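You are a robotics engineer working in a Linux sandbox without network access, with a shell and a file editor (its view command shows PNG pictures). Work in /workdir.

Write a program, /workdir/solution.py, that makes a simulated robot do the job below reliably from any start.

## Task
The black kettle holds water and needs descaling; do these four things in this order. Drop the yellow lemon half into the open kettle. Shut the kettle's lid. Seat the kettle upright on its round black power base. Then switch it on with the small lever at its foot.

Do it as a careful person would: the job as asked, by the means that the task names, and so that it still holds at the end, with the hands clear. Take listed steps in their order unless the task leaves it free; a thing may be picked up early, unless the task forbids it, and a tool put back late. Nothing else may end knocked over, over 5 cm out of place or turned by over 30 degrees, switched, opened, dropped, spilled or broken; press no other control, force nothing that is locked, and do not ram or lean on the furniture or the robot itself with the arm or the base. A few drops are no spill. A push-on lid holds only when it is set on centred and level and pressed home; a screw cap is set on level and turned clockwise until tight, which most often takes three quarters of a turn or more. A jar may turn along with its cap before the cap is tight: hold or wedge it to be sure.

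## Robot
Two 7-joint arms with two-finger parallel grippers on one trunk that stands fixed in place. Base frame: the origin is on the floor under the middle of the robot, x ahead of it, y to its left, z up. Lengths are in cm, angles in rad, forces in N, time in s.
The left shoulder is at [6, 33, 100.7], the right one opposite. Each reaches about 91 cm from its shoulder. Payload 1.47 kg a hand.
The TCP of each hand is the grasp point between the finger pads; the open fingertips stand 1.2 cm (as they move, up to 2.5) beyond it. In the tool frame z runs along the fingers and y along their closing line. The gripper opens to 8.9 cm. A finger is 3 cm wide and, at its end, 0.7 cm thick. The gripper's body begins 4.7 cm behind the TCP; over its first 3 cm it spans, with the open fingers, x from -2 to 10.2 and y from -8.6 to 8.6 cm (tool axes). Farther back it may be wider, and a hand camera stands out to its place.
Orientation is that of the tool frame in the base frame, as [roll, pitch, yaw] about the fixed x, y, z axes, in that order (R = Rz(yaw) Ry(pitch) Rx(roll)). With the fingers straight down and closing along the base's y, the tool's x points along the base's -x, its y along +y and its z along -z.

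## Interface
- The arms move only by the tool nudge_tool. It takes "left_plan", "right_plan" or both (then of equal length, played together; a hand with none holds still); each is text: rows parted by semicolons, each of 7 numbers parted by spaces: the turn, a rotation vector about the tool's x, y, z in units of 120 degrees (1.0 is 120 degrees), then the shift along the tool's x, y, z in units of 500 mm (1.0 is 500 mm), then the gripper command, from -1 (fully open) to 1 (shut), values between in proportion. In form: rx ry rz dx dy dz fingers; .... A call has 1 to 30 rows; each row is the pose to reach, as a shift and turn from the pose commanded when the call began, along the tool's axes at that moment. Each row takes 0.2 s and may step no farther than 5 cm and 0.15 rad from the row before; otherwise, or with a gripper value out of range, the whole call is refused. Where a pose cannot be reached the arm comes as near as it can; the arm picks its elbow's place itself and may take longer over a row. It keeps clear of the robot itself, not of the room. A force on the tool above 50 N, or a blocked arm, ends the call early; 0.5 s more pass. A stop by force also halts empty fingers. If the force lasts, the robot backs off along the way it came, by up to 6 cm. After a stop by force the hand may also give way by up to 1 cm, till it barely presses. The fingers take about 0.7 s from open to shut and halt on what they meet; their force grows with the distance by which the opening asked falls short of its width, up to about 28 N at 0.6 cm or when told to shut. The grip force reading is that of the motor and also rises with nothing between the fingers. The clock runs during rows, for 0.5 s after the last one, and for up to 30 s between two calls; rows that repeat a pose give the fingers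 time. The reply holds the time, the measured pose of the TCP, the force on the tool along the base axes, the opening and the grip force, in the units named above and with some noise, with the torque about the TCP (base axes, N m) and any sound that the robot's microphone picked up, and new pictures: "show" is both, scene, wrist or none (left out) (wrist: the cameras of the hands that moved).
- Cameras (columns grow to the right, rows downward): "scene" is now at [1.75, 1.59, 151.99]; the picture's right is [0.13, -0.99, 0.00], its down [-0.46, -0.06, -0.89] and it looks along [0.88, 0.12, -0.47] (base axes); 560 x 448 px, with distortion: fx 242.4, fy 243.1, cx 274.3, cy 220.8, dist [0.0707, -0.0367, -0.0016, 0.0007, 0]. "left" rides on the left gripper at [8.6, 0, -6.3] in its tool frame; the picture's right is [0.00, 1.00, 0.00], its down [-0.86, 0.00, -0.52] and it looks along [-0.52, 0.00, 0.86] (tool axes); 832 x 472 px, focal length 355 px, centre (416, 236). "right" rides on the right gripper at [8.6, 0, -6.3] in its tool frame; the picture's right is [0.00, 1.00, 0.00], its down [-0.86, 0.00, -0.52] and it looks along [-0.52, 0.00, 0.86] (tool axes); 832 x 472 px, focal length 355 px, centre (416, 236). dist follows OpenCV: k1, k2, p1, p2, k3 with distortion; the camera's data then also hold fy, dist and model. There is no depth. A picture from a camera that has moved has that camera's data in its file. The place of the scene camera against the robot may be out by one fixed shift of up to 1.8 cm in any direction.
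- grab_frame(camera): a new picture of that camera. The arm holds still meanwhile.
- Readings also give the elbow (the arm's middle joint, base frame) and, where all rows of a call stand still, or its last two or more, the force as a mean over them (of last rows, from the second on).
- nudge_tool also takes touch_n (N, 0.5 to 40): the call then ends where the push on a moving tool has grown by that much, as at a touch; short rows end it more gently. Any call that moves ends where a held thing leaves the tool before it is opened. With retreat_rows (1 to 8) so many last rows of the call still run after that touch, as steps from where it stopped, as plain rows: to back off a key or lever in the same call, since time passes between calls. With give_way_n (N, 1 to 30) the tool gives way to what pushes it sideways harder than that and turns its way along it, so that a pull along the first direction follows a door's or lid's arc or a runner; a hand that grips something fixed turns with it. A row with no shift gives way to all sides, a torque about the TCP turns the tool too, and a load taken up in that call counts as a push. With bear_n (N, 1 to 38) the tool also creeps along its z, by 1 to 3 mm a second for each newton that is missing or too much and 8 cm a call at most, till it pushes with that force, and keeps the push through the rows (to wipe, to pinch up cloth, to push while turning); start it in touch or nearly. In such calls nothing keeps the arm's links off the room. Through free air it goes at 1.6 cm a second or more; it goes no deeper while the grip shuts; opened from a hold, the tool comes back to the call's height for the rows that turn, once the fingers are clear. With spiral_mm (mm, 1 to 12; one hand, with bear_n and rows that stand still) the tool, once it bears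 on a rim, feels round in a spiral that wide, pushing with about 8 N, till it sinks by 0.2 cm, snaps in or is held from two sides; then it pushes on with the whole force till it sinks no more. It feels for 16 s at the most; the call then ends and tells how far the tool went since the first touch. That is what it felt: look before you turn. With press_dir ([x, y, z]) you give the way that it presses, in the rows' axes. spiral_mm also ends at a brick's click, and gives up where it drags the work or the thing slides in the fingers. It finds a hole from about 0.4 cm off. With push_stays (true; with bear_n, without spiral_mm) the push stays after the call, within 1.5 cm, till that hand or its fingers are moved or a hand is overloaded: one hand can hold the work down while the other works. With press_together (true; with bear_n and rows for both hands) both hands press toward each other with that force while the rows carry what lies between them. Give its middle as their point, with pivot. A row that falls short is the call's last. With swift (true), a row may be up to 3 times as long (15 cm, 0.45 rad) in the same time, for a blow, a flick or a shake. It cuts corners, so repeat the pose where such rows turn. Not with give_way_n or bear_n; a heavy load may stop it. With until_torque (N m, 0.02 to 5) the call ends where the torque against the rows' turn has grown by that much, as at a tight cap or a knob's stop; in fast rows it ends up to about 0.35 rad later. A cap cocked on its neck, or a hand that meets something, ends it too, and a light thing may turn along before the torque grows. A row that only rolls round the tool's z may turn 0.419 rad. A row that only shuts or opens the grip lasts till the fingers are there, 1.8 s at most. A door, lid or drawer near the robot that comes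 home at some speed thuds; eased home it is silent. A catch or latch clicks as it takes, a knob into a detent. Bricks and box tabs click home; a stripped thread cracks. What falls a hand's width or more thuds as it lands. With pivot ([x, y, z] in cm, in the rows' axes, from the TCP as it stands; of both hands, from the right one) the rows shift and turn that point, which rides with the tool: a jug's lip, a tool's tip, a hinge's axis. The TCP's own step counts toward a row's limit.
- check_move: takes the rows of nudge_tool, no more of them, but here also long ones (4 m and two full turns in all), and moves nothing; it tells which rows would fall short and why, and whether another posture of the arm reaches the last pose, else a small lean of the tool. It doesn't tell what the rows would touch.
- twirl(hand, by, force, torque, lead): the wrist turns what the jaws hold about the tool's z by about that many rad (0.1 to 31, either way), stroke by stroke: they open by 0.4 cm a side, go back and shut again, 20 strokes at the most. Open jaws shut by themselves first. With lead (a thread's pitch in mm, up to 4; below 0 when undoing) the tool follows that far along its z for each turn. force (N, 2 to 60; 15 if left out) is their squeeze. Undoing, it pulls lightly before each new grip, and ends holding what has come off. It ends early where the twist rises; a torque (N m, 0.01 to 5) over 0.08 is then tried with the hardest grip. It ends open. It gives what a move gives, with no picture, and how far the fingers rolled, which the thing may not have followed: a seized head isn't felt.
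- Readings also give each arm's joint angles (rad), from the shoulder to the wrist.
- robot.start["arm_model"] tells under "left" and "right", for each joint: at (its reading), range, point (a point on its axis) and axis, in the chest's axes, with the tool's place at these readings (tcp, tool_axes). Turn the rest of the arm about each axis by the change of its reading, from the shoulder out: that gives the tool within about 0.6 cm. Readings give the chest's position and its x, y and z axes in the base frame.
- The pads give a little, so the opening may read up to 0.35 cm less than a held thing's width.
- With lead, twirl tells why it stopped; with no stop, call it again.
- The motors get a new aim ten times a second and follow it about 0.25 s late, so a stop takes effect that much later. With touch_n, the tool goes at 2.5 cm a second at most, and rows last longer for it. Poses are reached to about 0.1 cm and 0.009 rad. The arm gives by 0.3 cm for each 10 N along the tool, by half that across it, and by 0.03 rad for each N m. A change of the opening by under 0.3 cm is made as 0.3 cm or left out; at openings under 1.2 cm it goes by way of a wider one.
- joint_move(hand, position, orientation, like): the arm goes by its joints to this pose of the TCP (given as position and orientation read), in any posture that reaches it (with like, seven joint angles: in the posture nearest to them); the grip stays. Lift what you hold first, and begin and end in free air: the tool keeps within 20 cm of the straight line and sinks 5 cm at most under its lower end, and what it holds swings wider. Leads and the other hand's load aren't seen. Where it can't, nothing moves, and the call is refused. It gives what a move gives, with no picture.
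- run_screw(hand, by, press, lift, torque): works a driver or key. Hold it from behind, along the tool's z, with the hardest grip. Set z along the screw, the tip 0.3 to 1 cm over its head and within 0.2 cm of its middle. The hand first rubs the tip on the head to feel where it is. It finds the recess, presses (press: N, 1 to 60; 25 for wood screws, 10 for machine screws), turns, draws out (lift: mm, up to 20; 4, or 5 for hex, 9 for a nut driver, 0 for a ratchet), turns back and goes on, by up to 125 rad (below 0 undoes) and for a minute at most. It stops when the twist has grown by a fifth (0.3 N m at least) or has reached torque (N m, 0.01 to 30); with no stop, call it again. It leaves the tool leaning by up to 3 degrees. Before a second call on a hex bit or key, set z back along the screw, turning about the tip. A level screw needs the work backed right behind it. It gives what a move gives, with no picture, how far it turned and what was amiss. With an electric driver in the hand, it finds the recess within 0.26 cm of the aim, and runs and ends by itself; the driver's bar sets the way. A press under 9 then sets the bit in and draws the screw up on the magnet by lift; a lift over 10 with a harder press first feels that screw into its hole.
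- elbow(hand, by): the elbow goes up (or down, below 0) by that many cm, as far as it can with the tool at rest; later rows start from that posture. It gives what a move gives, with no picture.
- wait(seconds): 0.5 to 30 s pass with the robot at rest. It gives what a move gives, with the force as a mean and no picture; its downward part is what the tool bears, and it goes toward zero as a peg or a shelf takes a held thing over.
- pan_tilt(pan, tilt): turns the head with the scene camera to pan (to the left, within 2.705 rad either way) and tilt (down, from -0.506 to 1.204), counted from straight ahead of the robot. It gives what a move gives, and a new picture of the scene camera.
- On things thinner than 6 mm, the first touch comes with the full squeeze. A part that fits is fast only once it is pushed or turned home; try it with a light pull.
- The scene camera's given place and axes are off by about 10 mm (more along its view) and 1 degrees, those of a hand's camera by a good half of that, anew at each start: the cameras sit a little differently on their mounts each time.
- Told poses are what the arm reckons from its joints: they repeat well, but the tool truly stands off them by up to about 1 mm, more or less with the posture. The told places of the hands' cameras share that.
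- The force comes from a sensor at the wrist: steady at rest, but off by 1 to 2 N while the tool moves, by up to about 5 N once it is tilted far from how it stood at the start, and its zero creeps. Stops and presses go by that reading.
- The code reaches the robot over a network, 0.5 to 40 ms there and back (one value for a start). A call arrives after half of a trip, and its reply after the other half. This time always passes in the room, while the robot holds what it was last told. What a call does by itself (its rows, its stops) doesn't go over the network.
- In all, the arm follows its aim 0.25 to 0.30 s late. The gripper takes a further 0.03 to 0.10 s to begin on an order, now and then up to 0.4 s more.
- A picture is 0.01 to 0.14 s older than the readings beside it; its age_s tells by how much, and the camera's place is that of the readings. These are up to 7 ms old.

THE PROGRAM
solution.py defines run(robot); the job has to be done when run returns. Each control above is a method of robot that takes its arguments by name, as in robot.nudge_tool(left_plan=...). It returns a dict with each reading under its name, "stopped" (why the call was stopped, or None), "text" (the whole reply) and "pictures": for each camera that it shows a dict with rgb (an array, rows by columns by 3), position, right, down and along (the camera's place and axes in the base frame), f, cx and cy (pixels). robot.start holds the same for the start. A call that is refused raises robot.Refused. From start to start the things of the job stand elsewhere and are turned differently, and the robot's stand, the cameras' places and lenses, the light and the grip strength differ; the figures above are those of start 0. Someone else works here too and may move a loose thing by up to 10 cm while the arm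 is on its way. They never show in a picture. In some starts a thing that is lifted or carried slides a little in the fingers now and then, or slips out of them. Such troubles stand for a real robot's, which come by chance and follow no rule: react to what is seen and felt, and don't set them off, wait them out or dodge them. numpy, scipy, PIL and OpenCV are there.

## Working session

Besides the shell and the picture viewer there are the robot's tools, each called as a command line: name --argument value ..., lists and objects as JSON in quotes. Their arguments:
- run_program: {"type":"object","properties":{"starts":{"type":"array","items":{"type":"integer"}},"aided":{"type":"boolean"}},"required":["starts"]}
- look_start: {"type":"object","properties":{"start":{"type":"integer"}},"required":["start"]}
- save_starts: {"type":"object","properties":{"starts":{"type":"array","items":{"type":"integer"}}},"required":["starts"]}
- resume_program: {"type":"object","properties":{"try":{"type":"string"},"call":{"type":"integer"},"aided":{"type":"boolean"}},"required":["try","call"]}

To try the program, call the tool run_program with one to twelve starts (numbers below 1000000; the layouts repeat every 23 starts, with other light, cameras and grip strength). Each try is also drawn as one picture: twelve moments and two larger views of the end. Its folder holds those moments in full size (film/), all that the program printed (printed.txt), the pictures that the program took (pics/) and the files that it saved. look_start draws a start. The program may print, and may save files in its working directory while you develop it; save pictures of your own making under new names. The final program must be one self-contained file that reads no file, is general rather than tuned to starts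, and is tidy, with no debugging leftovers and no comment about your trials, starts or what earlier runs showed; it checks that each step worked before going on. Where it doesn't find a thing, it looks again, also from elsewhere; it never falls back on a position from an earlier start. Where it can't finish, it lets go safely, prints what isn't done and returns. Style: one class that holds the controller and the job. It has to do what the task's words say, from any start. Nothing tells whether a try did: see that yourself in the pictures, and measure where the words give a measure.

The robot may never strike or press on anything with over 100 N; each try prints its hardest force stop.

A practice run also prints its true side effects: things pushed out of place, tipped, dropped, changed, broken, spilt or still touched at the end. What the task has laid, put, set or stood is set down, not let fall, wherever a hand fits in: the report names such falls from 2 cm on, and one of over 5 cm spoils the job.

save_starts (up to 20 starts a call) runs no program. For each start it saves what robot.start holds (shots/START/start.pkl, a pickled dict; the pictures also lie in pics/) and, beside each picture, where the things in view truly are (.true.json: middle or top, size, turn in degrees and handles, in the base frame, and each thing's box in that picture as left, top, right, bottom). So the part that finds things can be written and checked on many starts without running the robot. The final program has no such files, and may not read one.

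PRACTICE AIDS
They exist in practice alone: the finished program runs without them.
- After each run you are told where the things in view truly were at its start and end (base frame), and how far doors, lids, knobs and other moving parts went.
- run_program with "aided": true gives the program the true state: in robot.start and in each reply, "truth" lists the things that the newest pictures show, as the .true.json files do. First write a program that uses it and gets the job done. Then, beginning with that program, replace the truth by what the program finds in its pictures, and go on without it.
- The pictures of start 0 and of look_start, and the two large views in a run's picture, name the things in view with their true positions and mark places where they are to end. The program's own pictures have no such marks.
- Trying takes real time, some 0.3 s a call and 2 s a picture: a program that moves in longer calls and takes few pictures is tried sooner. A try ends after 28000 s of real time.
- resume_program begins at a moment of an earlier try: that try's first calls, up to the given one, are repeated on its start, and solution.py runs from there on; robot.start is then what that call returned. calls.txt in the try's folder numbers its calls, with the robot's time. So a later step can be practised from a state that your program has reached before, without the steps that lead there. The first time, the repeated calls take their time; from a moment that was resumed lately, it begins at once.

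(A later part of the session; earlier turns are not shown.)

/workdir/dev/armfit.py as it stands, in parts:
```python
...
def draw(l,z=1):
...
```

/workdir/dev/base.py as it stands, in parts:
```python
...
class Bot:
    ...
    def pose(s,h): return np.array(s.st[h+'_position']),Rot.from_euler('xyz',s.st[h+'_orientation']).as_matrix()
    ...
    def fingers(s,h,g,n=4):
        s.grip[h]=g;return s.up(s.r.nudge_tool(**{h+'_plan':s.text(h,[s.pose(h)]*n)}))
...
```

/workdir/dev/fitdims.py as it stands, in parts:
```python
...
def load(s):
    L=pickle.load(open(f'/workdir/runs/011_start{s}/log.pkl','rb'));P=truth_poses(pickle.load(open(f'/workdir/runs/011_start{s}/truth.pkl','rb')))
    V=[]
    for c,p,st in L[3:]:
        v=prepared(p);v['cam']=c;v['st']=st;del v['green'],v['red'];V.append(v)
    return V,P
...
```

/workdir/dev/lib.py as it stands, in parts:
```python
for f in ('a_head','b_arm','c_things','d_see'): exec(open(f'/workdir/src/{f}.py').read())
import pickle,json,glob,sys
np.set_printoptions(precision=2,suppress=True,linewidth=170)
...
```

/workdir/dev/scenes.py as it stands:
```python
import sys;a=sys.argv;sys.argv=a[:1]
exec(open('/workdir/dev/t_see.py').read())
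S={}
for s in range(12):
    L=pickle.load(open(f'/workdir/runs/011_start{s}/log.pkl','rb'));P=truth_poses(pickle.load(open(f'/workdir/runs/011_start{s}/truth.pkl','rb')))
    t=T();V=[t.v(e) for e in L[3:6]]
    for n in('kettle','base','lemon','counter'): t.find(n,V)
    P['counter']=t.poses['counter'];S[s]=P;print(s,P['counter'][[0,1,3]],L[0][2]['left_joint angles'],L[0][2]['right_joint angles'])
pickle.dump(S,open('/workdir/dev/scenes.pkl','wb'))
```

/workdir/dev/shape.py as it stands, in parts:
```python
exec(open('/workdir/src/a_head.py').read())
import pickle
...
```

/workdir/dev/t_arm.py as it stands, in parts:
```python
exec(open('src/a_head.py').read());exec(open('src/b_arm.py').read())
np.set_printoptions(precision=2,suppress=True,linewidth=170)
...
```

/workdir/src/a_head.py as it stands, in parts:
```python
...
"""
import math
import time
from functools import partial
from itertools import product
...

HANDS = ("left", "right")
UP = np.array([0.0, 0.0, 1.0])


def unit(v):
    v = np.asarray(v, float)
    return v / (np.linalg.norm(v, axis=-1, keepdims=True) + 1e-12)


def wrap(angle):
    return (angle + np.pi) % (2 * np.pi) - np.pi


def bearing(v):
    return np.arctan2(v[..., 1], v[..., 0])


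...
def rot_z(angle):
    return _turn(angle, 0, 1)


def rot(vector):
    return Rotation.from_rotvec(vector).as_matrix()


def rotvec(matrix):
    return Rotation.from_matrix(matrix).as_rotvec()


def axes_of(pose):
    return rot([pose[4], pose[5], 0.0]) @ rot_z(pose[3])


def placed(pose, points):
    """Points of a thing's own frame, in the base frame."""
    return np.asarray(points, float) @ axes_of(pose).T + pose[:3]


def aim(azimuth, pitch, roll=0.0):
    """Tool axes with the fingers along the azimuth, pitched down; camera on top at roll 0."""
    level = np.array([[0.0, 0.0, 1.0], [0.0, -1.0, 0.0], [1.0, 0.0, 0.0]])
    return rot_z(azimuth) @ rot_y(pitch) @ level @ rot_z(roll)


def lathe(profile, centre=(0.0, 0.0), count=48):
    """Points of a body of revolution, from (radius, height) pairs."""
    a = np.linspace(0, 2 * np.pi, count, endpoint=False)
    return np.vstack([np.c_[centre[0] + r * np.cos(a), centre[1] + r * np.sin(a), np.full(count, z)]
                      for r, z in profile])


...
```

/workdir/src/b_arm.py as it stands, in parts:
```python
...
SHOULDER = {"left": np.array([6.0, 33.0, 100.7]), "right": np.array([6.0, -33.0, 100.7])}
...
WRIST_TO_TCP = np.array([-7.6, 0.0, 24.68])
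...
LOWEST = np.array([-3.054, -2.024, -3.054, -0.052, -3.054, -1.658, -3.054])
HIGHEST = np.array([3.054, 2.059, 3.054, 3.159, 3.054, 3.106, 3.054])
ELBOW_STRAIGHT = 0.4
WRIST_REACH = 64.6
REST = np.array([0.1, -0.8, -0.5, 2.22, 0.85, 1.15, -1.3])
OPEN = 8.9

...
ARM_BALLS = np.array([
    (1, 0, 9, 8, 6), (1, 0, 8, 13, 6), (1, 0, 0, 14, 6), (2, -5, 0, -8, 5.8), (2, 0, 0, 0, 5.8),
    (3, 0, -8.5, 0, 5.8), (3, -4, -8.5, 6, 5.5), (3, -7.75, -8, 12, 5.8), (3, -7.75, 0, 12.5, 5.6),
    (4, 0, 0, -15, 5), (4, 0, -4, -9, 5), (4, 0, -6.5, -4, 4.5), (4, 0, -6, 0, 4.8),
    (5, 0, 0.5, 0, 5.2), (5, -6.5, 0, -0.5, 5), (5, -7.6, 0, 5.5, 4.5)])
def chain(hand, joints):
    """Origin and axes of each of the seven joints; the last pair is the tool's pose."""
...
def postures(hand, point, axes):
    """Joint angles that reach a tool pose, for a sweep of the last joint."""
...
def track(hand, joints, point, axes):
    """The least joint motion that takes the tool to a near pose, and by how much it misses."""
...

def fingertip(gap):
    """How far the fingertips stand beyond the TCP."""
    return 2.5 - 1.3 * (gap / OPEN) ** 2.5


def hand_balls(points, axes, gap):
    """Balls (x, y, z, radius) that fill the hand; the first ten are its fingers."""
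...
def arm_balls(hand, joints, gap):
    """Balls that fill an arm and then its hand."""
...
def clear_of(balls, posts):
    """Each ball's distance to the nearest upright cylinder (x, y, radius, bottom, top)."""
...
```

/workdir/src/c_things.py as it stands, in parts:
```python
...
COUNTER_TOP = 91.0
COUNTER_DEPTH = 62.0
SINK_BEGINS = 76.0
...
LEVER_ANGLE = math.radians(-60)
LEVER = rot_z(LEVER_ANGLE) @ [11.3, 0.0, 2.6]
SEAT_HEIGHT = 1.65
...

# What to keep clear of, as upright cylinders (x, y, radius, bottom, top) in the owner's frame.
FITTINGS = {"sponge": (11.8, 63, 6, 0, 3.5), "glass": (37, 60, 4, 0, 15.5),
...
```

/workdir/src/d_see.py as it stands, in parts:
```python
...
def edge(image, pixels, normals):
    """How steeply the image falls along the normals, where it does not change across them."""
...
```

```bash
cd /workdir && cat > /tmp/rest.py <<'E'
exec(open('/workdir/dev/lib.py').read())
from scipy.optimize import least_squares
def cam(q):
    o,a=chain('right',q);R=a[6];return o[6]+R@[8.6,0,-6.3],R@[-.517,0,.856],o,R
for cp,tg,q0 in(((40,-41,139),(74,-1,102),[-0.56,-0.64,-0.17,2.18,1.17,1.51,-1.49]),((50,-18,150),(76,0,91),[0,-.39,.27,1.67,.54,.91,-.49]),((46,-40,140),(72,-42,91),[0,-.4,0,2,0,1,0])):
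  def f(q):
    c,d,o,R=cam(q);return np.r_[(c-cp)/10,3*(d-unit(np.array(tg)-c)),R[2,1]*2,5*min(0,q[1]+.58),.05*(q-q0)]
  q=least_squares(f,q0).x;c,d,o,R=cam(q);print(np.round(q,2).tolist(),c,d,c+d*(100-c[2])/d[2],o[[2,4,6]].ravel(),R[:,1])
E
python3 /tmp/rest.py
sed -i 's/^import sys;a=sys.argv;sys.argv=a\[:1\]/import sys;sys.argv=sys.argv[:1]/' dev/scenes.py
sed -i "s/for n in('kettle','base','lemon','counter'): t.find(n,V)/for i,h in((1,'left'),(2,'right')): t.st=L[3+i][2];t.calibrate(h,V[i])\n    for n in('kettle','base','lemon','counter'): t.find(n,V)\n    print(t.support,end=' ')/" dev/scenes.py
OMP_NUM_THREADS=1 python3 dev/scenes.py
```

```text
[-0.51, -0.58, -0.21, 2.24, 1.39, 1.53, -1.66] [ 40. -41. 139.] [ 0.53  0.62 -0.58] [ 75.83   1.15 100.  ] [ -4.8  -28.24 128.02  22.   -50.49 132.43  43.68 -36.68 129.98] [ 0.76 -0.65 -0.  ]
[-0.02, -0.45, 0.14, 1.73, 0.58, 0.95, -0.58] [ 50. -18. 150.] [ 0.39  0.27 -0.88] [ 72.04  -2.75 100.  ] [ -2.   -32.11 129.36  28.35 -27.89 146.52  50.85 -17.41 139.39] [ 0.57 -0.82 -0.  ]
[-0.49, -0.6, 0.01, 2.03, 0.71, 1.01, -1.01] [ 47.68 -41.45 140.72] [ 0.42  0.04 -0.91] [ 66.27 -39.81 100.  ] [ -4.71 -27.22 127.86  24.49 -42.31 140.23  48.25 -42.43 130.12] [ 0.31 -0.94  0.1 ]
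0.5412617803627688 0 [ 48.22 -20.6    0.01] [0.892, -0.3, -0.129, 1.332, -0.044, 2.105, -2.396] [0.677, -0.218, 0.014, 1.176, 0.003, 2.182, -2.447]
0.5468535054867022 1 [23.01  5.23 -0.78] [1.042, -0.49, -0.211, 1.461, -0.119, 2.157, -2.351] [0.784, -0.024, 0.037, 1.058, 0.0, 2.11, -2.32]
0.5390761391846813 2 [ 47.64 -20.63   0.  ] [0.785, -0.335, -0.068, 1.365, -0.026, 2.112, -2.436] [0.679, -0.147, 0.07, 1.192, 0.012, 2.096, -2.386]
0.6012236105527464 3 [ 48.22 -25.09   0.01] [0.757, -0.267, -0.054, 1.215, -0.017, 2.192, -2.447] [0.684, -0.22, 0.035, 1.264, 0.01, 2.096, -2.421]
0.6280090273027269 4 [ 48.4  -25.14   0.  ] [0.681, -0.241, 0.03, 1.283, 0.007, 2.098, -2.429] [0.766, -0.284, -0.045, 1.321, -0.014, 2.103, -2.424]
0.5982623425469664 5 [ 47.82 -25.06   0.  ] [-0.808, -0.304, 0.065, 1.339, 0.023, 2.107, 2.407] [0.661, -0.265, 0.033, 1.306, 0.007, 2.101, -2.443]
0.5666383123422327 6 [23.09  5.05 -0.78] [0.796, -0.274, -0.086, 1.197, -0.03, 2.217, -2.443] [0.763, -0.204, -0.017, 1.25, -0.005, 2.096, -2.398]
0.6264862473891675 7 [ 48.15 -24.91   0.  ] [-0.841, -0.309, 0.159, 1.339, 0.058, 2.108, 2.482] [0.878, -0.33, -0.124, 1.358, -0.047, 2.11, -2.405]
0.6201025881330844 8 [ 48.38 -29.95   0.  ] [0.606, -0.175, 0.115, 1.215, 0.024, 2.096, -2.41] [0.689, -0.185, 0.045, 1.229, 0.01, 2.096, -2.402]
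0.5393811294340481 9 [ 53.37 -29.83   0.  ] [0.667, -0.017, 0.154, 1.049, 0.003, 2.112, -2.321] [0.77, -0.253, -0.063, 1.194, -0.017, 2.199, -2.44]
0.5658617191728686 10 [37.19 -2.   -0.79] [0.969, -0.326, -0.188, 1.26, -0.075, 2.201, -2.396] [0.667, -0.12, 0.094, 1.166, 0.012, 2.096, -2.375]
0.5145463097917429 11 [ 52.89 -24.85   0.  ] [0.71, -0.079, 0.03, 0.986, 0.002, 2.231, -2.402] [0.749, -0.271, -0.03, 1.312, -0.009, 2.1, -2.426]
```

```bash
cd /workdir && python3 - <<'E'
import re
p='src/a_head.py';s=open(p).read()
s=s.replace("import math\nimport time\nfrom functools","import math\nfrom collections import namedtuple\nfrom functools")
s=s.replace('''def aim(azimuth''','''def pose_of(origin, axes):
    """The pose of a thing that stands about upright."""
    tilt = np.cross(UP, axes[:, 2])
    tilt *= math.acos(min(axes[2, 2], 1.0)) / (np.linalg.norm(tilt) + 1e-12)
    return np.r_[origin, bearing((rot(-tilt) @ axes)[:, 0]), tilt[:2]]


def aim(azimuth''')
open(p,'w').write(s)
p='src/b_arm.py';s=open(p).read()
s=s.replace("WRIST_REACH = 64.6\nREST = np.array([0.1, -0.8, -0.5, 2.22, 0.85, 1.15, -1.3])\n",
"""REST = np.array([-0.51, -0.58, -0.21, 2.24, 1.39, 1.53, -1.66])
# Places to look from: the posture of both arms and the pan of the head.
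VANTAGES = ((REST, 0.1), (np.array([-0.02, -0.45, 0.14, 1.73, 0.58, 0.95, -0.58]), 0.0),
            (np.array([-0.49, -0.6, 0.01, 2.03, 0.71, 1.01, -1.01]), 0.3), (REST, -0.1))
""")
s=s.replace("""    (1, 0, 9, 8, 6), (1, 0, 8, 13, 6), (1, 0, 0, 14, 6), (2, -5, 0, -8, 5.8), (2, 0, 0, 0, 5.8),
""","""    (2, -5, 0, -8, 5.8), (2, 0, 0, 0, 5.8),
""")
s=s.replace('''def fingertip(gap):''','''def stretch(hand, points, axes):
    """How near to its shoulder the wrist can be with the tool at this pose."""
    offset = points - WRIST_TO_TCP[2] * axes[..., 2] - SHOULDER[hand]
    along = (offset * axes[..., 2]).sum(-1)
    across = np.linalg.norm(offset - along[..., None] * axes[..., 2], axis=-1)
    return np.hypot(along, across + WRIST_TO_TCP[0])


def fingertip(gap):''')
open(p,'w').write(s)
p='src/c_things.py';s=open(p).read()
i=s.index("# What to keep clear of")
s=s[:i]+'''# How much of a thing's outline has to lie on edges for it to count as seen.
SEEN = {"kettle": 0.6, "base": 0.55, "lemon": 0.35, "counter": 0.3}

# What to keep clear of, as upright cylinders (x, y, radius, bottom, top) in the owner's frame.
FITTINGS = {"sponge": (11.8, 63, 6, 0, 3.5), "glass": (37, 60, 4, 0, 15.5),
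            "bottle": (50, 60, 5, 0, 26), "plug": (61, 19.8, 3.2, 10, 20),
            "tap": (47, 100, 14, 0, 38), "wall": (COUNTER_DEPTH + 3000, 30, 3000, -91, 200)}
KETTLE_POSTS = [(0, 0, 7.8, 0, 5), (0, 0, 7.3, 0, 11), (0, 0, 6.7, 0, 15), (0, 0, 6.1, 0, 19.6),
                (-6.3, 0, 1.7, 17, 19.6), (7.8, 0, 1.2, 2.5, 19), (10, 0, 1.2, 3, 19),
                (12.4, 0, 1.2, 4.5, 18), (LEVER[0], LEVER[1], 1.6, 1, 2.6)]
LID_POSTS = {"shut": [(0, 0, 5.8, 19, 20.6), (-1.2, 0, 1.3, 19, 22.8)],
             "open": [(5.2, y, 1.0, 19.6, 29.8) for y in np.linspace(-5, 5, 8)]
             + [(7.0, 0, 1.1, 26.2, 28.8)]}
POSTS = {"counter": list(FITTINGS.values()), "base": [(0, 0, 9.0, 0, 2.3)],
         "lemon": [(0, 0, 2.8, 0, 4.3)]}
TRUNK = [(-3, 0, 13, 0, 160), (6, 33, 8, 0, 110), (6, -33, 8, 0, 110)]
# Balls (x, y, z, radius) that fill a kettle that is carried.
KETTLE_BALLS = np.vstack([np.c_[lathe([(6.9, 1.0)], count=12), np.ones(12)],
                          [(0, 0, 8, 7.4), (0, 0, 15, 6.6), (12.3, 0, 7, 1.4), (12.3, 0, 16, 1.4),
                           (LEVER[0], LEVER[1], 2.6, 1.5), (5.5, 0, 25, 3)]])


'''
open(p,'w').write(s)
E
cat > src/dd_routes.py <<'E'
# A route is a row of tool poses for one piece of the job: a gate that is clear of everything, an
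# entry close to the thing, the pose in touch with it, and what follows. Its free choices come from
# draws between 0 and 1, so that many variants can be built and rated at once.
Stop = namedtuple("Stop", "point axes gap touch", defaults=[False])
Route = namedtuple("Route", "thing stops cost goal", defaults=[None])
Plan = namedtuple("Plan", "cost hand builder draw joints")
CHOICES = 8
FORBIDDEN = 100.0
LEMON_WIDTH = 5.3
CARRY_HEIGHT = 3.8
YAWS = np.linspace(-np.pi, np.pi, 24, endpoint=False)


def spread(draws, *ranges):
    return [low + (high - low) * draws[:, k] for k, (low, high) in enumerate(ranges)]


def vectors(x, y, z):
    return np.stack(np.broadcast_arrays(x, y, z), -1)


def shortfall(value, least, plenty):
    """A cost that is 0 with plenty and 1 at the least, and forbids anything less."""
    share = np.maximum(plenty - value, 0) / (plenty - least)
    return np.where(share > 1, FORBIDDEN + 3 * share, share ** 2)


def inside_counter(scene, points):
    """How far points lie inside the edges of the free counter top."""
    x, y, _ = np.moveaxis((points - scene["counter"][:3]) @ axes_of(scene["counter"]), -1, 0)
    return np.minimum(np.minimum(x, y), SINK_BEGINS - y)


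def take_route(scene, hand, draws):
    """Takes the lemon by its sides and raises it."""
    lemon = scene["lemon"][:3]
    swing, pitch, rise, back = spread(draws, (-1.7, 1.7), (0.45, 1.5), (8, 20), (0, 14))
    azimuth = bearing(lemon - SHOULDER[hand]) + swing
    axes = aim(azimuth, pitch)
    grasp = lemon + vectors(0, 0, 0.35 + 1.5 * np.cos(pitch) + 2.15 * np.sin(pitch))
    raised = grasp + vectors(-back * np.cos(azimuth), -back * np.sin(azimuth), rise)
    stops = [Stop(grasp - 13 * axes[..., 2] + 6 * UP, axes, OPEN),
             Stop(grasp - 7 * axes[..., 2], axes, OPEN), Stop(grasp, axes, OPEN, True),
             Stop(raised, axes, LEMON_WIDTH)]
    return Route("lemon", stops, (pitch - 0.9) ** 2 + 0.2 * np.maximum(5 - inside_counter(scene, raised), 0))


def drop_route(scene, hand, draws):
    """Holds the lemon just over the kettle's mouth."""
    swing, pitch, back = spread(draws, (-2.0, 2.0), (0.4, 1.5), (0, 6))
    axes = aim(bearing(scene["kettle"][:3] - SHOULDER[hand]) + swing, pitch)
    drop = placed(scene["kettle"], vectors(-0.8, 0, 21.6 + 2.0 * np.sin(pitch) + 0.5 * np.cos(pitch)))
    stops = [Stop(drop + 13 * UP - back[:, None] * axes[..., 2], axes, LEMON_WIDTH),
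             Stop(drop + 6 * UP, axes, 7.5), Stop(drop, axes, 7.5)]
    return Route("kettle", stops, (pitch - 0.85) ** 2)


def lid_route(scene, hand, draws):
    """Tips the lid over with the shut fingers, from behind."""
    kettle = scene["kettle"]
    swing, pitch, side = spread(draws, (-1.8, 1.8), (0.15, 1.4), (-3.8, 3.8))
    axes = aim(bearing(kettle[:3] - SHOULDER[hand]) + swing, pitch)
    behind, ahead = (placed(kettle, vectors(x, side, 27.6)) - 1.8 * axes[..., 2] for x in (11.0, 2.0))
    stops = [Stop(behind - 5 * axes[..., 2] + 8 * UP, axes, 0.0), Stop(behind, axes, 0.0),
             Stop(ahead, axes, 0.0, True), Stop(ahead + 8 * UP, axes, 0.0)]
    # The fingers should point at the lid's back or along it, not reach over its edge.
    over = np.maximum(axes[..., 2] @ axes_of(kettle)[:, 0], 0)
    return Route("kettle", stops, 0.1 * side ** 2 + 4 * over ** 2)


def lever_route(scene, hand, draws):
    """Presses the lever with the lowest corner of the shut fingers."""
    kettle = scene["kettle"]
    swing, pitch = spread(draws, (-1.7, 1.7), (0.35, 1.3))
    lever = placed(kettle, LEVER)
    axes = aim(bearing(lever - SHOULDER[hand]) + swing, pitch)
    touch = lever - 2.5 * axes[..., 2] + 1.4 * axes[..., 0]
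    outward = rot_z(kettle[3] + LEVER_ANGLE)[:, 0]
    stops = [Stop(touch - 9 * axes[..., 2] + 5 * UP + 3 * outward, axes, 0.0),
             Stop(touch + 2.5 * UP, axes, 0.0), Stop(touch - 0.6 * UP, axes, 0.0, True)]
    return Route("kettle", stops, (pitch - 0.7) ** 2)


def handle_hold(side, share, _):
    """The handle lies aslant between the fingers, which jams it against the kettle's weight."""
    axes = aim(side * np.pi / 2, 0.05 + 0.35 * share, side * 0.6)
    return [12.45, 0, 12] + 0.6 * axes[..., 2], axes, 7.4, CARRY_HEIGHT


def rim_hold(side, share, place):
    """The rim of the open kettle is pinched, to slide it over the counter."""
    angle = np.sign(place) * (1.1 + np.abs(place))
    axes = aim(angle + side * np.pi / 2, 0.7 + 0.85 * share)
    return rot_z(angle) @ [5.75, 0, 18.6], axes, 3.5, 0.4


def kettle_stops(scene, draws, hold, goal, yaw):
    """Takes the kettle, moves it to the goal, sets it down at this yaw and backs out."""
    side, share, place = spread(draws, (-1, 1), (0, 1), (-1, 1))
    point, axes, gap, height = hold(np.where(side < 0, -1, 1), share, place)
    kettle = scene["kettle"]

    def stop(origin, frame, back=0.0, touch=False):
        tool = frame @ axes
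        return Stop(origin + (frame @ point[..., None])[..., 0] - back * tool[..., 2], tool, gap, touch)

    now, then = axes_of(kettle), rot_z(yaw)
    level = max(COUNTER_TOP + height, kettle[2] + height / 2)
    return [stop(kettle[:3] + 7 * UP, now, 12), stop(kettle[:3], now, 7),
            stop(kettle[:3], now, touch=True), stop(np.r_[kettle[:2], level], rot_z(kettle[3]), touch=True),
            stop(vectors(goal[..., 0], goal[..., 1], level), then, touch=True),
            stop(goal, then, touch=True), stop(goal, then, 7), stop(goal + 7 * UP, then, 12)]


def seat_route(lever_costs, scene, hand, draws):
    """Carries the kettle onto its base, turned so that the lever can be reached."""
    turn = spread(draws[:, 3:], (-2.6, 2.6))[0]
    yaw = scene["kettle"][3] + turn
    goal = np.tile(scene["base"][:3] + SEAT_HEIGHT * UP, (len(draws), 1))
    cost = np.interp(yaw, YAWS, lever_costs, period=2 * np.pi) + 0.2 * np.abs(turn)
    return Route("kettle", kettle_stops(scene, draws, handle_hold, goal, yaw), cost, (goal, yaw))


def shift_route(hold, scene, hand, draws):
    """Moves the kettle on the counter to where both hands reach it and its handle is handy."""
    turn, x, y = spread(draws[:, 3:], (-2.6, 2.6), (-22, 10), (-20, 20))
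    yaw = scene["kettle"][3] + turn
    goal = vectors(scene["kettle"][0] + x, scene["kettle"][1] + y, COUNTER_TOP)
    cost = (awkwardness(scene, goal, yaw) + 0.04 * np.hypot(x, y)
            + 2 * shortfall(inside_counter(scene, goal), 7.5, 10)
            + 2 * shortfall(np.linalg.norm(goal - scene["base"][:3], axis=1), 19, 23))
    return Route("kettle", kettle_stops(scene, draws, hold, goal, yaw), cost, (goal, yaw))


def awkwardness(scene, place, yaw):
    """How badly a kettle stands for the hand that is nearest to the base."""
    carrier, other = sorted(SHOULDER.values(), key=lambda at: np.linalg.norm(scene["base"][:3] - at))
    near, far = (np.linalg.norm(place - at, axis=-1) for at in (carrier, other))
    return (5 * np.abs(wrap(yaw - bearing(carrier - place) - 1.0))
            + 0.3 * np.maximum(np.abs(near - 62) - 6, 0) + 0.3 * np.maximum(far - 76, 0))


def steps_of(stops):
    """Tool poses, gaps and touch marks in small steps along stops, and the step of each stop."""
    steps, marks = [stops[0]], [0]
    for a, b in zip(stops, stops[1:]):
        turn = rotvec(np.swapaxes(a.axes, 1, 2) @ b.axes)
        length = np.linalg.norm(b.point - a.point, axis=1) / 5 + np.linalg.norm(turn, axis=1) / 0.3
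        count = int(np.clip(length.max(), 1, 14)) + 1
        for share in np.arange(1, count + 1) / count:
            steps.append(Stop(a.point + share * (b.point - a.point), a.axes @ rot(share * turn), b.gap,
                              b.touch or a.touch and share < 1))
        marks.append(len(steps) - 1)
    points, axes, gaps, touch = zip(*steps)
    return np.stack(points, 1), np.stack(axes, 1), np.array(gaps), np.array(touch), marks


E
cat > src/f_job_plan.py <<'E'
    # ---------------------------------------------------------------- planning

    def rooms(self, hand, balls, frames, other_joints=REST):
        """Each ball's distance to each thing, to the counter top and to the rest of the robot."""
        other = arm_balls(OTHER[hand], other_joints, OPEN)[1::2]
        robot = TRUNK + [(x, y, r + 2, z - r - 2, z + r + 2) for x, y, z, r in other]
        rooms = {"robot": clear_of(balls, robot), "top": balls[..., 2] - balls[..., 3] - COUNTER_TOP}
        for name, (origin, axes) in frames.items():
            own = np.concatenate([(balls[..., :3] - origin[..., None, :]) @ axes, balls[..., 3:]], -1)
            rooms[name] = clear_of(own, POSTS.get(name) or KETTLE_POSTS + LID_POSTS[self.lid])
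        return rooms

    def hand_cost(self, hand, route, scene):
        """Rates the variants of a route by what the hand and its load meet on the way."""
        points, axes, gaps, touch, marks = steps_of(route.stops)
        frames = frames_of(scene)
        cost = route.cost + 2 * shortfall(-stretch(hand, points, axes).max(1), -63.5, -52)
        if route.goal:
            held = np.clip(np.arange(len(gaps)), marks[2], marks[5])
            turn = axes[:, held] @ np.swapaxes(axes[:, marks[2], None], 2, 3)
            offset = frames["kettle"][0] - points[:, marks[2], None]
            origin = points[:, held] + (turn @ offset[..., None])[..., 0]
            frames["kettle"] = origin, turn @ frames["kettle"][1]
            cost = cost + self.load_cost(hand, scene, *(each[:, marks[3]:marks[4] + 1] for each in frames["kettle"]))
        for name, room in self.rooms(hand, hand_balls(points, axes, gaps), frames).items():
            if name in ("top", route.thing):
                room[:, touch, :10] = 99
            cost = cost + 2 * shortfall(room.min((1, 2)), 0.2, 2.5)
        return cost, points, axes, frames

    def load_cost(self, hand, scene, origins, axes):
        """Rates the way of a carried kettle; it may stay as close to things as it begins."""
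        centres = origins[..., None, :] + KETTLE_BALLS[:, :3] @ np.swapaxes(axes, -1, -2)
        balls = np.concatenate([centres, np.broadcast_to(KETTLE_BALLS[:, 3:], centres[..., :1].shape)], -1)
        rooms = self.rooms(hand, balls, frames_of({k: v for k, v in scene.items() if k != "kettle"}))
        cost = 0.3 * np.maximum(6 - inside_counter(scene, origins).min(1), 0)
        for name in set(rooms) - {"top"}:
            room = rooms[name].min(2)
            cost = cost + 2 * shortfall(room.min(1) + np.maximum(0.8 - room[:, 0], 0), 0.2, 1.4)
        return cost

    def arm_cost(self, hand, joints, points, axes, frames):
        """Rates postures to begin routes from by how the arm fares along them."""
        path, miss = [joints], 0
        for k in range(1, points.shape[1]):
            joints, off = track(hand, joints, points[:, k], axes[:, k])
            path.append(joints)
            miss = np.maximum(miss, off)
        path = np.stack(path, 1)
        cost = (shortfall(np.minimum(path - LOWEST, HIGHEST - path).min((1, 2)), 0.12, 0.5)
                + shortfall(path[..., 3].min(1), 0.7, 1.3) + shortfall(path[..., 1].min(1), -0.95, -0.6)
                + shortfall(-np.abs(np.diff(path, axis=1)).max((1, 2)), -0.55, -0.2)
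                + shortfall(-miss, -0.2, -0.1) + 0.12 * np.linalg.norm(path[:, 0] - REST, axis=1))
        balls = arm_balls(hand, path, OPEN)[..., :len(ARM_BALLS), :]
        for room in self.rooms(hand, balls, frames).values():
            cost = cost + 2 * shortfall(room.min((1, 2)), 1.0, 5.0)
        return cost

    def plan(self, builder, hand):
        """The best variant of a route for a hand; it cannot be done if its cost is FORBIDDEN."""
        best = Plan(np.inf, hand, builder, None, None)
        draws = self.random.random((500, CHOICES))
        for scatter in (0.15, 0.08, 0.04, 0.02, 0.0):
            cost, points, axes, frames = self.hand_cost(hand, builder(self.poses, hand, draws), self.poses)
            order = np.argsort(cost + 8 * scatter * self.random.random(len(cost)))[:20]
            starts = [(k, joints) for k in order if cost[k] < FORBIDDEN
                      for joints in self.openings(hand, points[k, 0], axes[k, 0])]
            if starts:
                owner, joints = map(np.array, zip(*starts))
                frames = {name: [each[owner] if origin.ndim > 1 else each for each in (origin, turn)]
                          for name, (origin, turn) in frames.items()}
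                total = cost[owner] + self.arm_cost(hand, joints, points[owner], axes[owner], frames)
                ranking = np.argsort(total)
                if total[ranking[0]] < best.cost:
                    best = Plan(total[ranking[0]], hand, builder, draws[owner[ranking[:1]]], joints[ranking[0]])
                order = list(dict.fromkeys(owner[ranking]))
            parents = draws[self.random.choice(order[:6], 160)]
            draws = np.clip(parents + self.random.normal(0, scatter, parents.shape), 0, 1)
            if best.cost >= FORBIDDEN:
                draws = np.vstack([draws, self.random.random((300, CHOICES))])
        return best

    def openings(self, hand, point, axes):
        """A few postures that reach a gate, with the elbow up and the shoulder not leaning far back."""
        found = postures(hand, point, axes)
        found = found[(found[:, 1] > -0.8) & (found[:, 1] < 1.75) & (np.abs(found[:, 0]) < 2.2)]
        return self.random.permutation(found)[:16]

    def best_plan(self, *builders):
        return min((self.plan(builder, hand) for builder in builders for hand in HANDS),
                   key=lambda plan: plan.cost)

    def seating_plan(self):
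        """The best way to seat the kettle, with regard to the press on its lever that follows."""
        costs, draws = [], self.random.random((80, CHOICES))
        for yaw in YAWS:
            scene = dict(self.poses, kettle=np.r_[self.poses["base"][:3] + SEAT_HEIGHT * UP, yaw, 0, 0])
            costs.append(min(self.hand_cost(hand, lever_route(scene, hand, draws), scene)[0].min()
                             for hand in HANDS))
        costs = np.array(costs)
        costs[costs >= FORBIDDEN] = 10 * FORBIDDEN
        return self.best_plan(partial(seat_route, costs))

E
python3 - <<'E'
p='/workdir/src/a_head.py';s=open(p).read()
s=s.replace('HANDS = ("left", "right")\n','HANDS = ("left", "right")\nOTHER = {"left": "right", "right": "left"}\n')
s=s.replace('''def placed(pose''','''def frames_of(scene):
    return {name: (pose[:3], axes_of(pose)) for name, pose in scene.items()}


def placed(pose''')
open(p,'w').write(s)
p='/workdir/dev/lib.py';s=open(p).read()
s=s.replace("'d_see')","'d_see','dd_routes')").replace("import pickle,","import time,pickle,")
open(p,'w').write(s)
E
cat > dev/t_plan.py <<'E'
exec(open('/workdir/dev/lib.py').read())
exec('class Pl:\n'+open('/workdir/src/f_job_plan.py').read())
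S=pickle.load(open('/workdir/dev/scenes.pkl','rb'))
def new(s):
    t=Pl();t.poses={k:v.copy() for k,v in S[s].items()};t.lid='open';t.random=np.random.default_rng(0);return t
if __name__=='__main__':
  for s in map(int,sys.argv[1:]):
    t=new(s);t0=time.time();o=f'{s:2d} '
    for n,b in(('take',take_route),('drop',drop_route),('lid',lid_route)):
        o+=n+' '+' '.join('%5.1f'%t.plan(b,h).cost for h in HANDS)+' | '
    del t.poses['lemon']
    for it in range(4):
        t.lid='shut';p=t.seating_plan();t.lid='open';o+='seat %s %.1f '%(p.hand[0],p.cost)
        if p.cost<100:
            g=p.builder(t.poses,p.hand,p.draw).goal;o+='side %d yaw %.0f '%(p.draw[0,0]>.5,np.degrees(wrap(g[1][0])))
            t.poses['kettle']=np.r_[g[0][0],g[1][0],0,0];t.lid='shut';p=t.best_plan(lever_route);o+='lever %s %.1f'%(p.hand[0],p.cost);break
        ps=[t.best_plan(partial(shift_route,h)) for h in(handle_hold,rim_hold)];p=min(ps,key=lambda p:p.cost)
        o+='\n      shift (%.1f %.1f) now %.1f '%(ps[0].cost,ps[1].cost,awkwardness(t.poses,t.poses['kettle'][:3],t.poses['kettle'][3]))
        if p.cost>=100:break
        g=p.builder(t.poses,p.hand,p.draw).goal;t.poses['kettle']=np.r_[g[0][0],g[1][0],0,0];o+=p.hand[0]+' -> '+str(t.poses['kettle'][[0,1,3]]*[1,1,57.3])+' '
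    print(o,'%.0fs'%(time.time()-t0),flush=True)
E
export OMP_NUM_THREADS=1; (python3 dev/t_plan.py 0 1 2 3 4 5 > /tmp/a.txt 2>&1 &  python3 dev/t_plan.py 6 7 8 9 10 11 > /tmp/b.txt 2>&1; wait); cat /tmp/a.txt /tmp/b.txt
```

```text
 0 take   0.1   1.5 | drop   inf   inf | lid   1.6   0.8 | seat l 0.5 side 1 yaw -158 lever l 0.3 7s
 1 take   2.0   inf | drop   0.8   inf | lid   0.8   0.4 | seat r 3.5 side 1 yaw -136 lever r 0.2 5s
 2 take   0.1   2.5 | drop   0.6   inf | lid   0.8   0.8 | seat r 0.8 side 1 yaw -98 lever r 0.2 7s
 3 take   0.1   0.8 | drop   3.2   0.6 | lid   0.6   1.2 | seat r 231.3 
      shift (2.6 9.8) now 10.9 r -> [ 57.54  -9.45 191.14] seat l 0.6 side 1 yaw -150 lever l 0.3 17s
 4 take   0.4   1.5 | drop   3.4   inf | lid   0.9   0.3 | seat l 1.5 side 1 yaw -136 lever l 0.5 5s
 5 take   0.2   inf | drop   inf   0.5 | lid   0.9   0.8 | seat r 1.6 side 0 yaw 151 lever l 0.6 5s
 6 take   0.4 212.6 | drop   0.5   0.7 | lid   1.0   0.6 | seat l inf 
      shift (1.2 0.6) now 6.4 l -> [ 49.24   8.   -79.17] seat l inf 
      shift (1.5 0.5) now 0.0 l -> [ 46.83   7.79 -77.57] seat l inf 
      shift (2.1 0.4) now 0.0 l -> [ 45.82   7.59 -77.38] seat l inf 
      shift (1.7 0.5) now 0.0 l -> [ 47.39   9.19 -76.95]  38s
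 7 take   0.6   inf | drop   inf   0.9 | lid   inf   inf | seat l inf 
      shift (inf 11.2) now 20.7 r -> [ 57.35 -13.24 100.45] seat l 1.0 side 0 yaw 139 lever l 0.2 13s
 8 take   0.2   inf | drop   0.7   4.5 | lid   0.9   0.6 | seat r 1.1 side 1 yaw -113 lever r 0.4 5s
 9 take   0.3   0.6 | drop   inf   2.6 | lid   inf   0.7 | seat r 2.1 side 1 yaw -103 lever l 0.5 5s
10 take   inf   inf | drop   3.5   inf | lid   0.6   0.8 | seat r 3.3 side 1 yaw -146 lever r 0.5 4s
11 take   0.3   1.6 | drop   inf   0.7 | lid   0.9   0.8 | seat r 1.4 side 0 yaw 157 lever l 0.6 4s
```

```bash
cd /workdir && python3 - <<'E'
p='src/c_things.py';s=open(p).read()
s=s.replace('(61, 19.8, 3.2, 10, 20)','(61, 19.8, 2.7, 11, 19.5)').replace("(0, 0, 8, 7.4), (0, 0, 15, 6.6)","(0, 0, 8, 6.5), (0, 0, 15, 5.8)")
open(p,'w').write(s)
p='src/dd_routes.py';s=open(p).read()
s=s.replace('''    swing, pitch, rise, back = spread(draws, (-1.7, 1.7), (0.45, 1.5), (8, 20), (0, 14))
''','''    swing, pitch, rise, back, short = spread(draws, (-1.7, 1.7), (0.2, 1.5), (8, 20), (0, 16), (0, 1.2))
''').replace('''    grasp = lemon + vectors(0, 0, 0.35 + 1.5 * np.cos(pitch) + 2.15 * np.sin(pitch))
    raised = grasp + vectors(-back * np.cos(azimuth), -back * np.sin(azimuth), rise)
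''','''    ahead = rot_z(azimuth)[..., 0]
    height = 0.35 + 1.5 * np.cos(pitch) + 2.15 * np.sin(pitch)
    grasp = lemon + height[:, None] * UP - (short * np.cos(pitch))[:, None] * ahead
    raised = grasp + rise[:, None] * UP - back[:, None] * ahead
''').replace('''    return Route("lemon", stops, (pitch - 0.9) ** 2 + 0.2 * np.maximum(5 - inside_counter(scene, raised), 0))
''','''    off_counter = np.maximum(5 - inside_counter(scene, raised), 0)
    return Route("lemon", stops, (pitch - 0.9) ** 2 + short + 0.2 * off_counter)
''').replace("(-2.0, 2.0), (0.4, 1.5), (0, 6))","(-2.0, 2.0), (0.1, 1.5), (0, 8))")
open(p,'w').write(s)
p='src/f_job_plan.py';s=open(p).read()
s=s.replace("-63.5, -52)","-64.3, -52)").replace("path[..., 3].min(1), 0.7, 1.3)","path[..., 3].min(1), 0.6, 1.3)")
open(p,'w').write(s)
E
cat > /tmp/dbg.py <<'E'
import sys;A=sys.argv;sys.argv=A[:1]
exec(open('/workdir/dev/t_plan.py').read())
s,b,h=int(A[1]),globals()[A[2]],A[3]
t=new(s);d=t.random.random((4000,8));r=b(t.poses,h,d);c,P,R,fr=t.hand_cost(h,r,t.poses)
pts,ax,g,tc,mk=steps_of(r.stops)
for k in np.argsort(c)[:5]:
    rm=t.rooms(h,hand_balls(P[k],R[k],g),fr)
    print(d[k,:5],'%.1f'%c[k],'stretch',stretch(h,P[k],R[k])[mk],{n:(round(float(v.min()),1),np.unravel_index(v.argmin(),v.shape)) for n,v in rm.items() if v.min()<3},len(postures(h,P[k,0],R[k,0])),len(t.openings(h,P[k,0],R[k,0])))
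E
export OMP_NUM_THREADS=1; python3 /tmp/dbg.py 0 drop_route right; python3 /tmp/dbg.py 5 drop_route left;  python3 /tmp/dbg.py 10 take_route left; (python3 dev/t_plan.py 0 1 2 3 4 5 > /tmp/a.txt 2>&1 &  python3 dev/t_plan.py 6 7 8 9 10 11 > /tmp/b.txt 2>&1; wait); cat /tmp/a.txt /tmp/b.txt
```

```text
[0.58 0.04 0.76 0.87 0.16] 212.7 stretch [49.37 51.12 49.46] {'kettle': (-2.2, (np.int64(3), np.int64(10)))} 135 16
[0.58 0.04 0.65 0.55 0.03] 212.7 stretch [49.9  51.1  49.45] {'kettle': (-2.2, (np.int64(3), np.int64(12)))} 139 16
[0.58 0.04 0.78 0.32 0.95] 212.7 stretch [49.31 51.15 49.48] {'kettle': (-2.2, (np.int64(3), np.int64(12)))} 138 16
[0.59 0.02 0.11 0.81 0.37] 212.8 stretch [53.14 51.18 49.55] {'kettle': (-2.2, (np.int64(3), np.int64(12)))} 116 16
[0.59 0.04 0.13 0.12 0.18] 212.8 stretch [53.23 51.34 49.65] {'kettle': (-2.2, (np.int64(3), np.int64(12)))} 110 16
[0.78 0.01 0.62 0.59 0.11] 208.8 stretch [63.38 60.84 59.21] {'robot': (2.7, (np.int64(0), np.int64(14))), 'kettle': (-0.0, (np.int64(3), np.int64(7)))} 26 14
[0.78 0.02 0.17 0.65 0.52] 208.9 stretch [62.84 60.34 58.67] {'kettle': (-0.1, (np.int64(3), np.int64(8)))} 32 16
[0.78 0.02 0.82 0.55 0.82] 208.9 stretch [62.71 60.2  58.53] {'robot': (2.9, (np.int64(0), np.int64(11))), 'kettle': (-0.1, (np.int64(3), np.int64(8)))} 32 16
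[0.78 0.02 0.68 0.22 0.74] 208.9 stretch [62.78 60.27 58.58] {'kettle': (-0.1, (np.int64(3), np.int64(8)))} 32 16
[0.78 0.04 0.87 0.56 0.73] 209.0 stretch [63.26 60.53 58.79] {'robot': (2.7, (np.int64(0), np.int64(11))), 'kettle': (-0.1, (np.int64(3), np.int64(8)))} 31 16
[0.51 0.35 0.57 0.34 0.27] 4.4 stretch [56.06 58.82 64.05 61.07] {'top': (1.2, (np.int64(5), np.int64(1))), 'kettle': (1.8, (np.int64(1), np.int64(11))), 'lemon': (-0.5, (np.int64(6), np.int64(1))), 'counter': (0.3, (np.int64(5), np.int64(8)))} 52 16
[0.51 0.37 0.55 0.59 0.59] 4.5 stretch [56.67 59.09 64.1  57.29] {'top': (1.2, (np.int64(5), np.int64(1))), 'kettle': (2.2, (np.int64(1), np.int64(11))), 'lemon': (-0.2, (np.int64(6), np.int64(1))), 'counter': (0.3, (np.int64(5), np.int64(8)))} 48 16
[0.49 0.37 0.95 0.39 0.55] 4.5 stretch [56.48 58.98 64.04 61.85] {'top': (1.2, (np.int64(5), np.int64(1))), 'kettle': (2.7, (np.int64(0), np.int64(4))), 'lemon': (-0.3, (np.int64(6), np.int64(1))), 'counter': (0.3, (np.int64(5), np.int64(8)))} 50 16
[0.5  0.35 0.62 0.37 0.54] 4.5 stretch [55.96 58.65 63.84 60.48] {'top': (1.2, (np.int64(5), np.int64(1))), 'kettle': (2.4, (np.int64(0), np.int64(4))), 'lemon': (-0.4, (np.int64(6), np.int64(1))), 'counter': (0.2, (np.int64(5), np.int64(8)))} 52 16
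[0.52 0.4  0.79 0.46 0.73] 4.5 stretch [57.33 59.48 64.29 60.57] {'top': (1.2, (np.int64(5), np.int64(1))), 'kettle': (2.1, (np.int64(1), np.int64(11))), 'lemon': (-0.3, (np.int64(6), np.int64(1))), 'counter': (0.5, (np.int64(5), np.int64(8)))} 46 16
 0 take   0.1   1.4 | drop   inf   inf | lid   1.5   0.8 | seat l 0.5 side 1 yaw -156 lever l 0.3 5s
 1 take   1.9   inf | drop   0.7   inf | lid   0.8   0.4 | seat r 1.7 side 1 yaw -134 lever r 0.2 6s
 2 take   0.1   2.4 | drop   0.6   7.0 | lid   0.8   0.8 | seat r 0.8 side 1 yaw -97 lever r 0.2 5s
 3 take   0.1   0.8 | drop   2.8   0.6 | lid   0.6   1.1 | seat r 218.9 
      shift (2.9 9.7) now 10.9 r -> [ 57.09  -3.22 192.3 ] seat l 0.7 side 1 yaw -147 lever l 0.3 16s
 4 take   0.4   1.5 | drop   2.7   inf | lid   0.9   0.3 | seat l 1.4 side 1 yaw -135 lever l 0.4 6s
 5 take   0.2   inf | drop   inf   0.5 | lid   0.9   0.7 | seat r 1.5 side 0 yaw 149 lever l 0.6 6s
 6 take   0.4 212.1 | drop   0.5   0.7 | lid   0.9   0.7 | seat r 1.4 side 1 yaw -110 lever r 0.1 6s
 7 take   0.6   inf | drop   4.4   0.9 | lid   inf   inf | seat l inf 
      shift (inf 15.0) now 20.7 r -> [ 65.8  -14.71 -46.25] seat r 0.4 side 1 yaw -54 lever r 0.2 10s
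 8 take   0.2   inf | drop   0.7   3.5 | lid   1.0   0.6 | seat r 1.1 side 1 yaw -120 lever r 0.4 5s
 9 take   0.3   0.7 | drop   3.6   2.2 | lid   inf   0.7 | seat r 2.0 side 1 yaw -106 lever l 0.4 6s
10 take   6.4   inf | drop   2.7   inf | lid   0.6   0.8 | seat r 2.1 side 1 yaw -149 lever r 0.5 6s
11 take   0.3   1.5 | drop   inf   0.7 | lid   1.0   0.7 | seat r 1.1 side 0 yaw 160 lever l 0.6 7s
```

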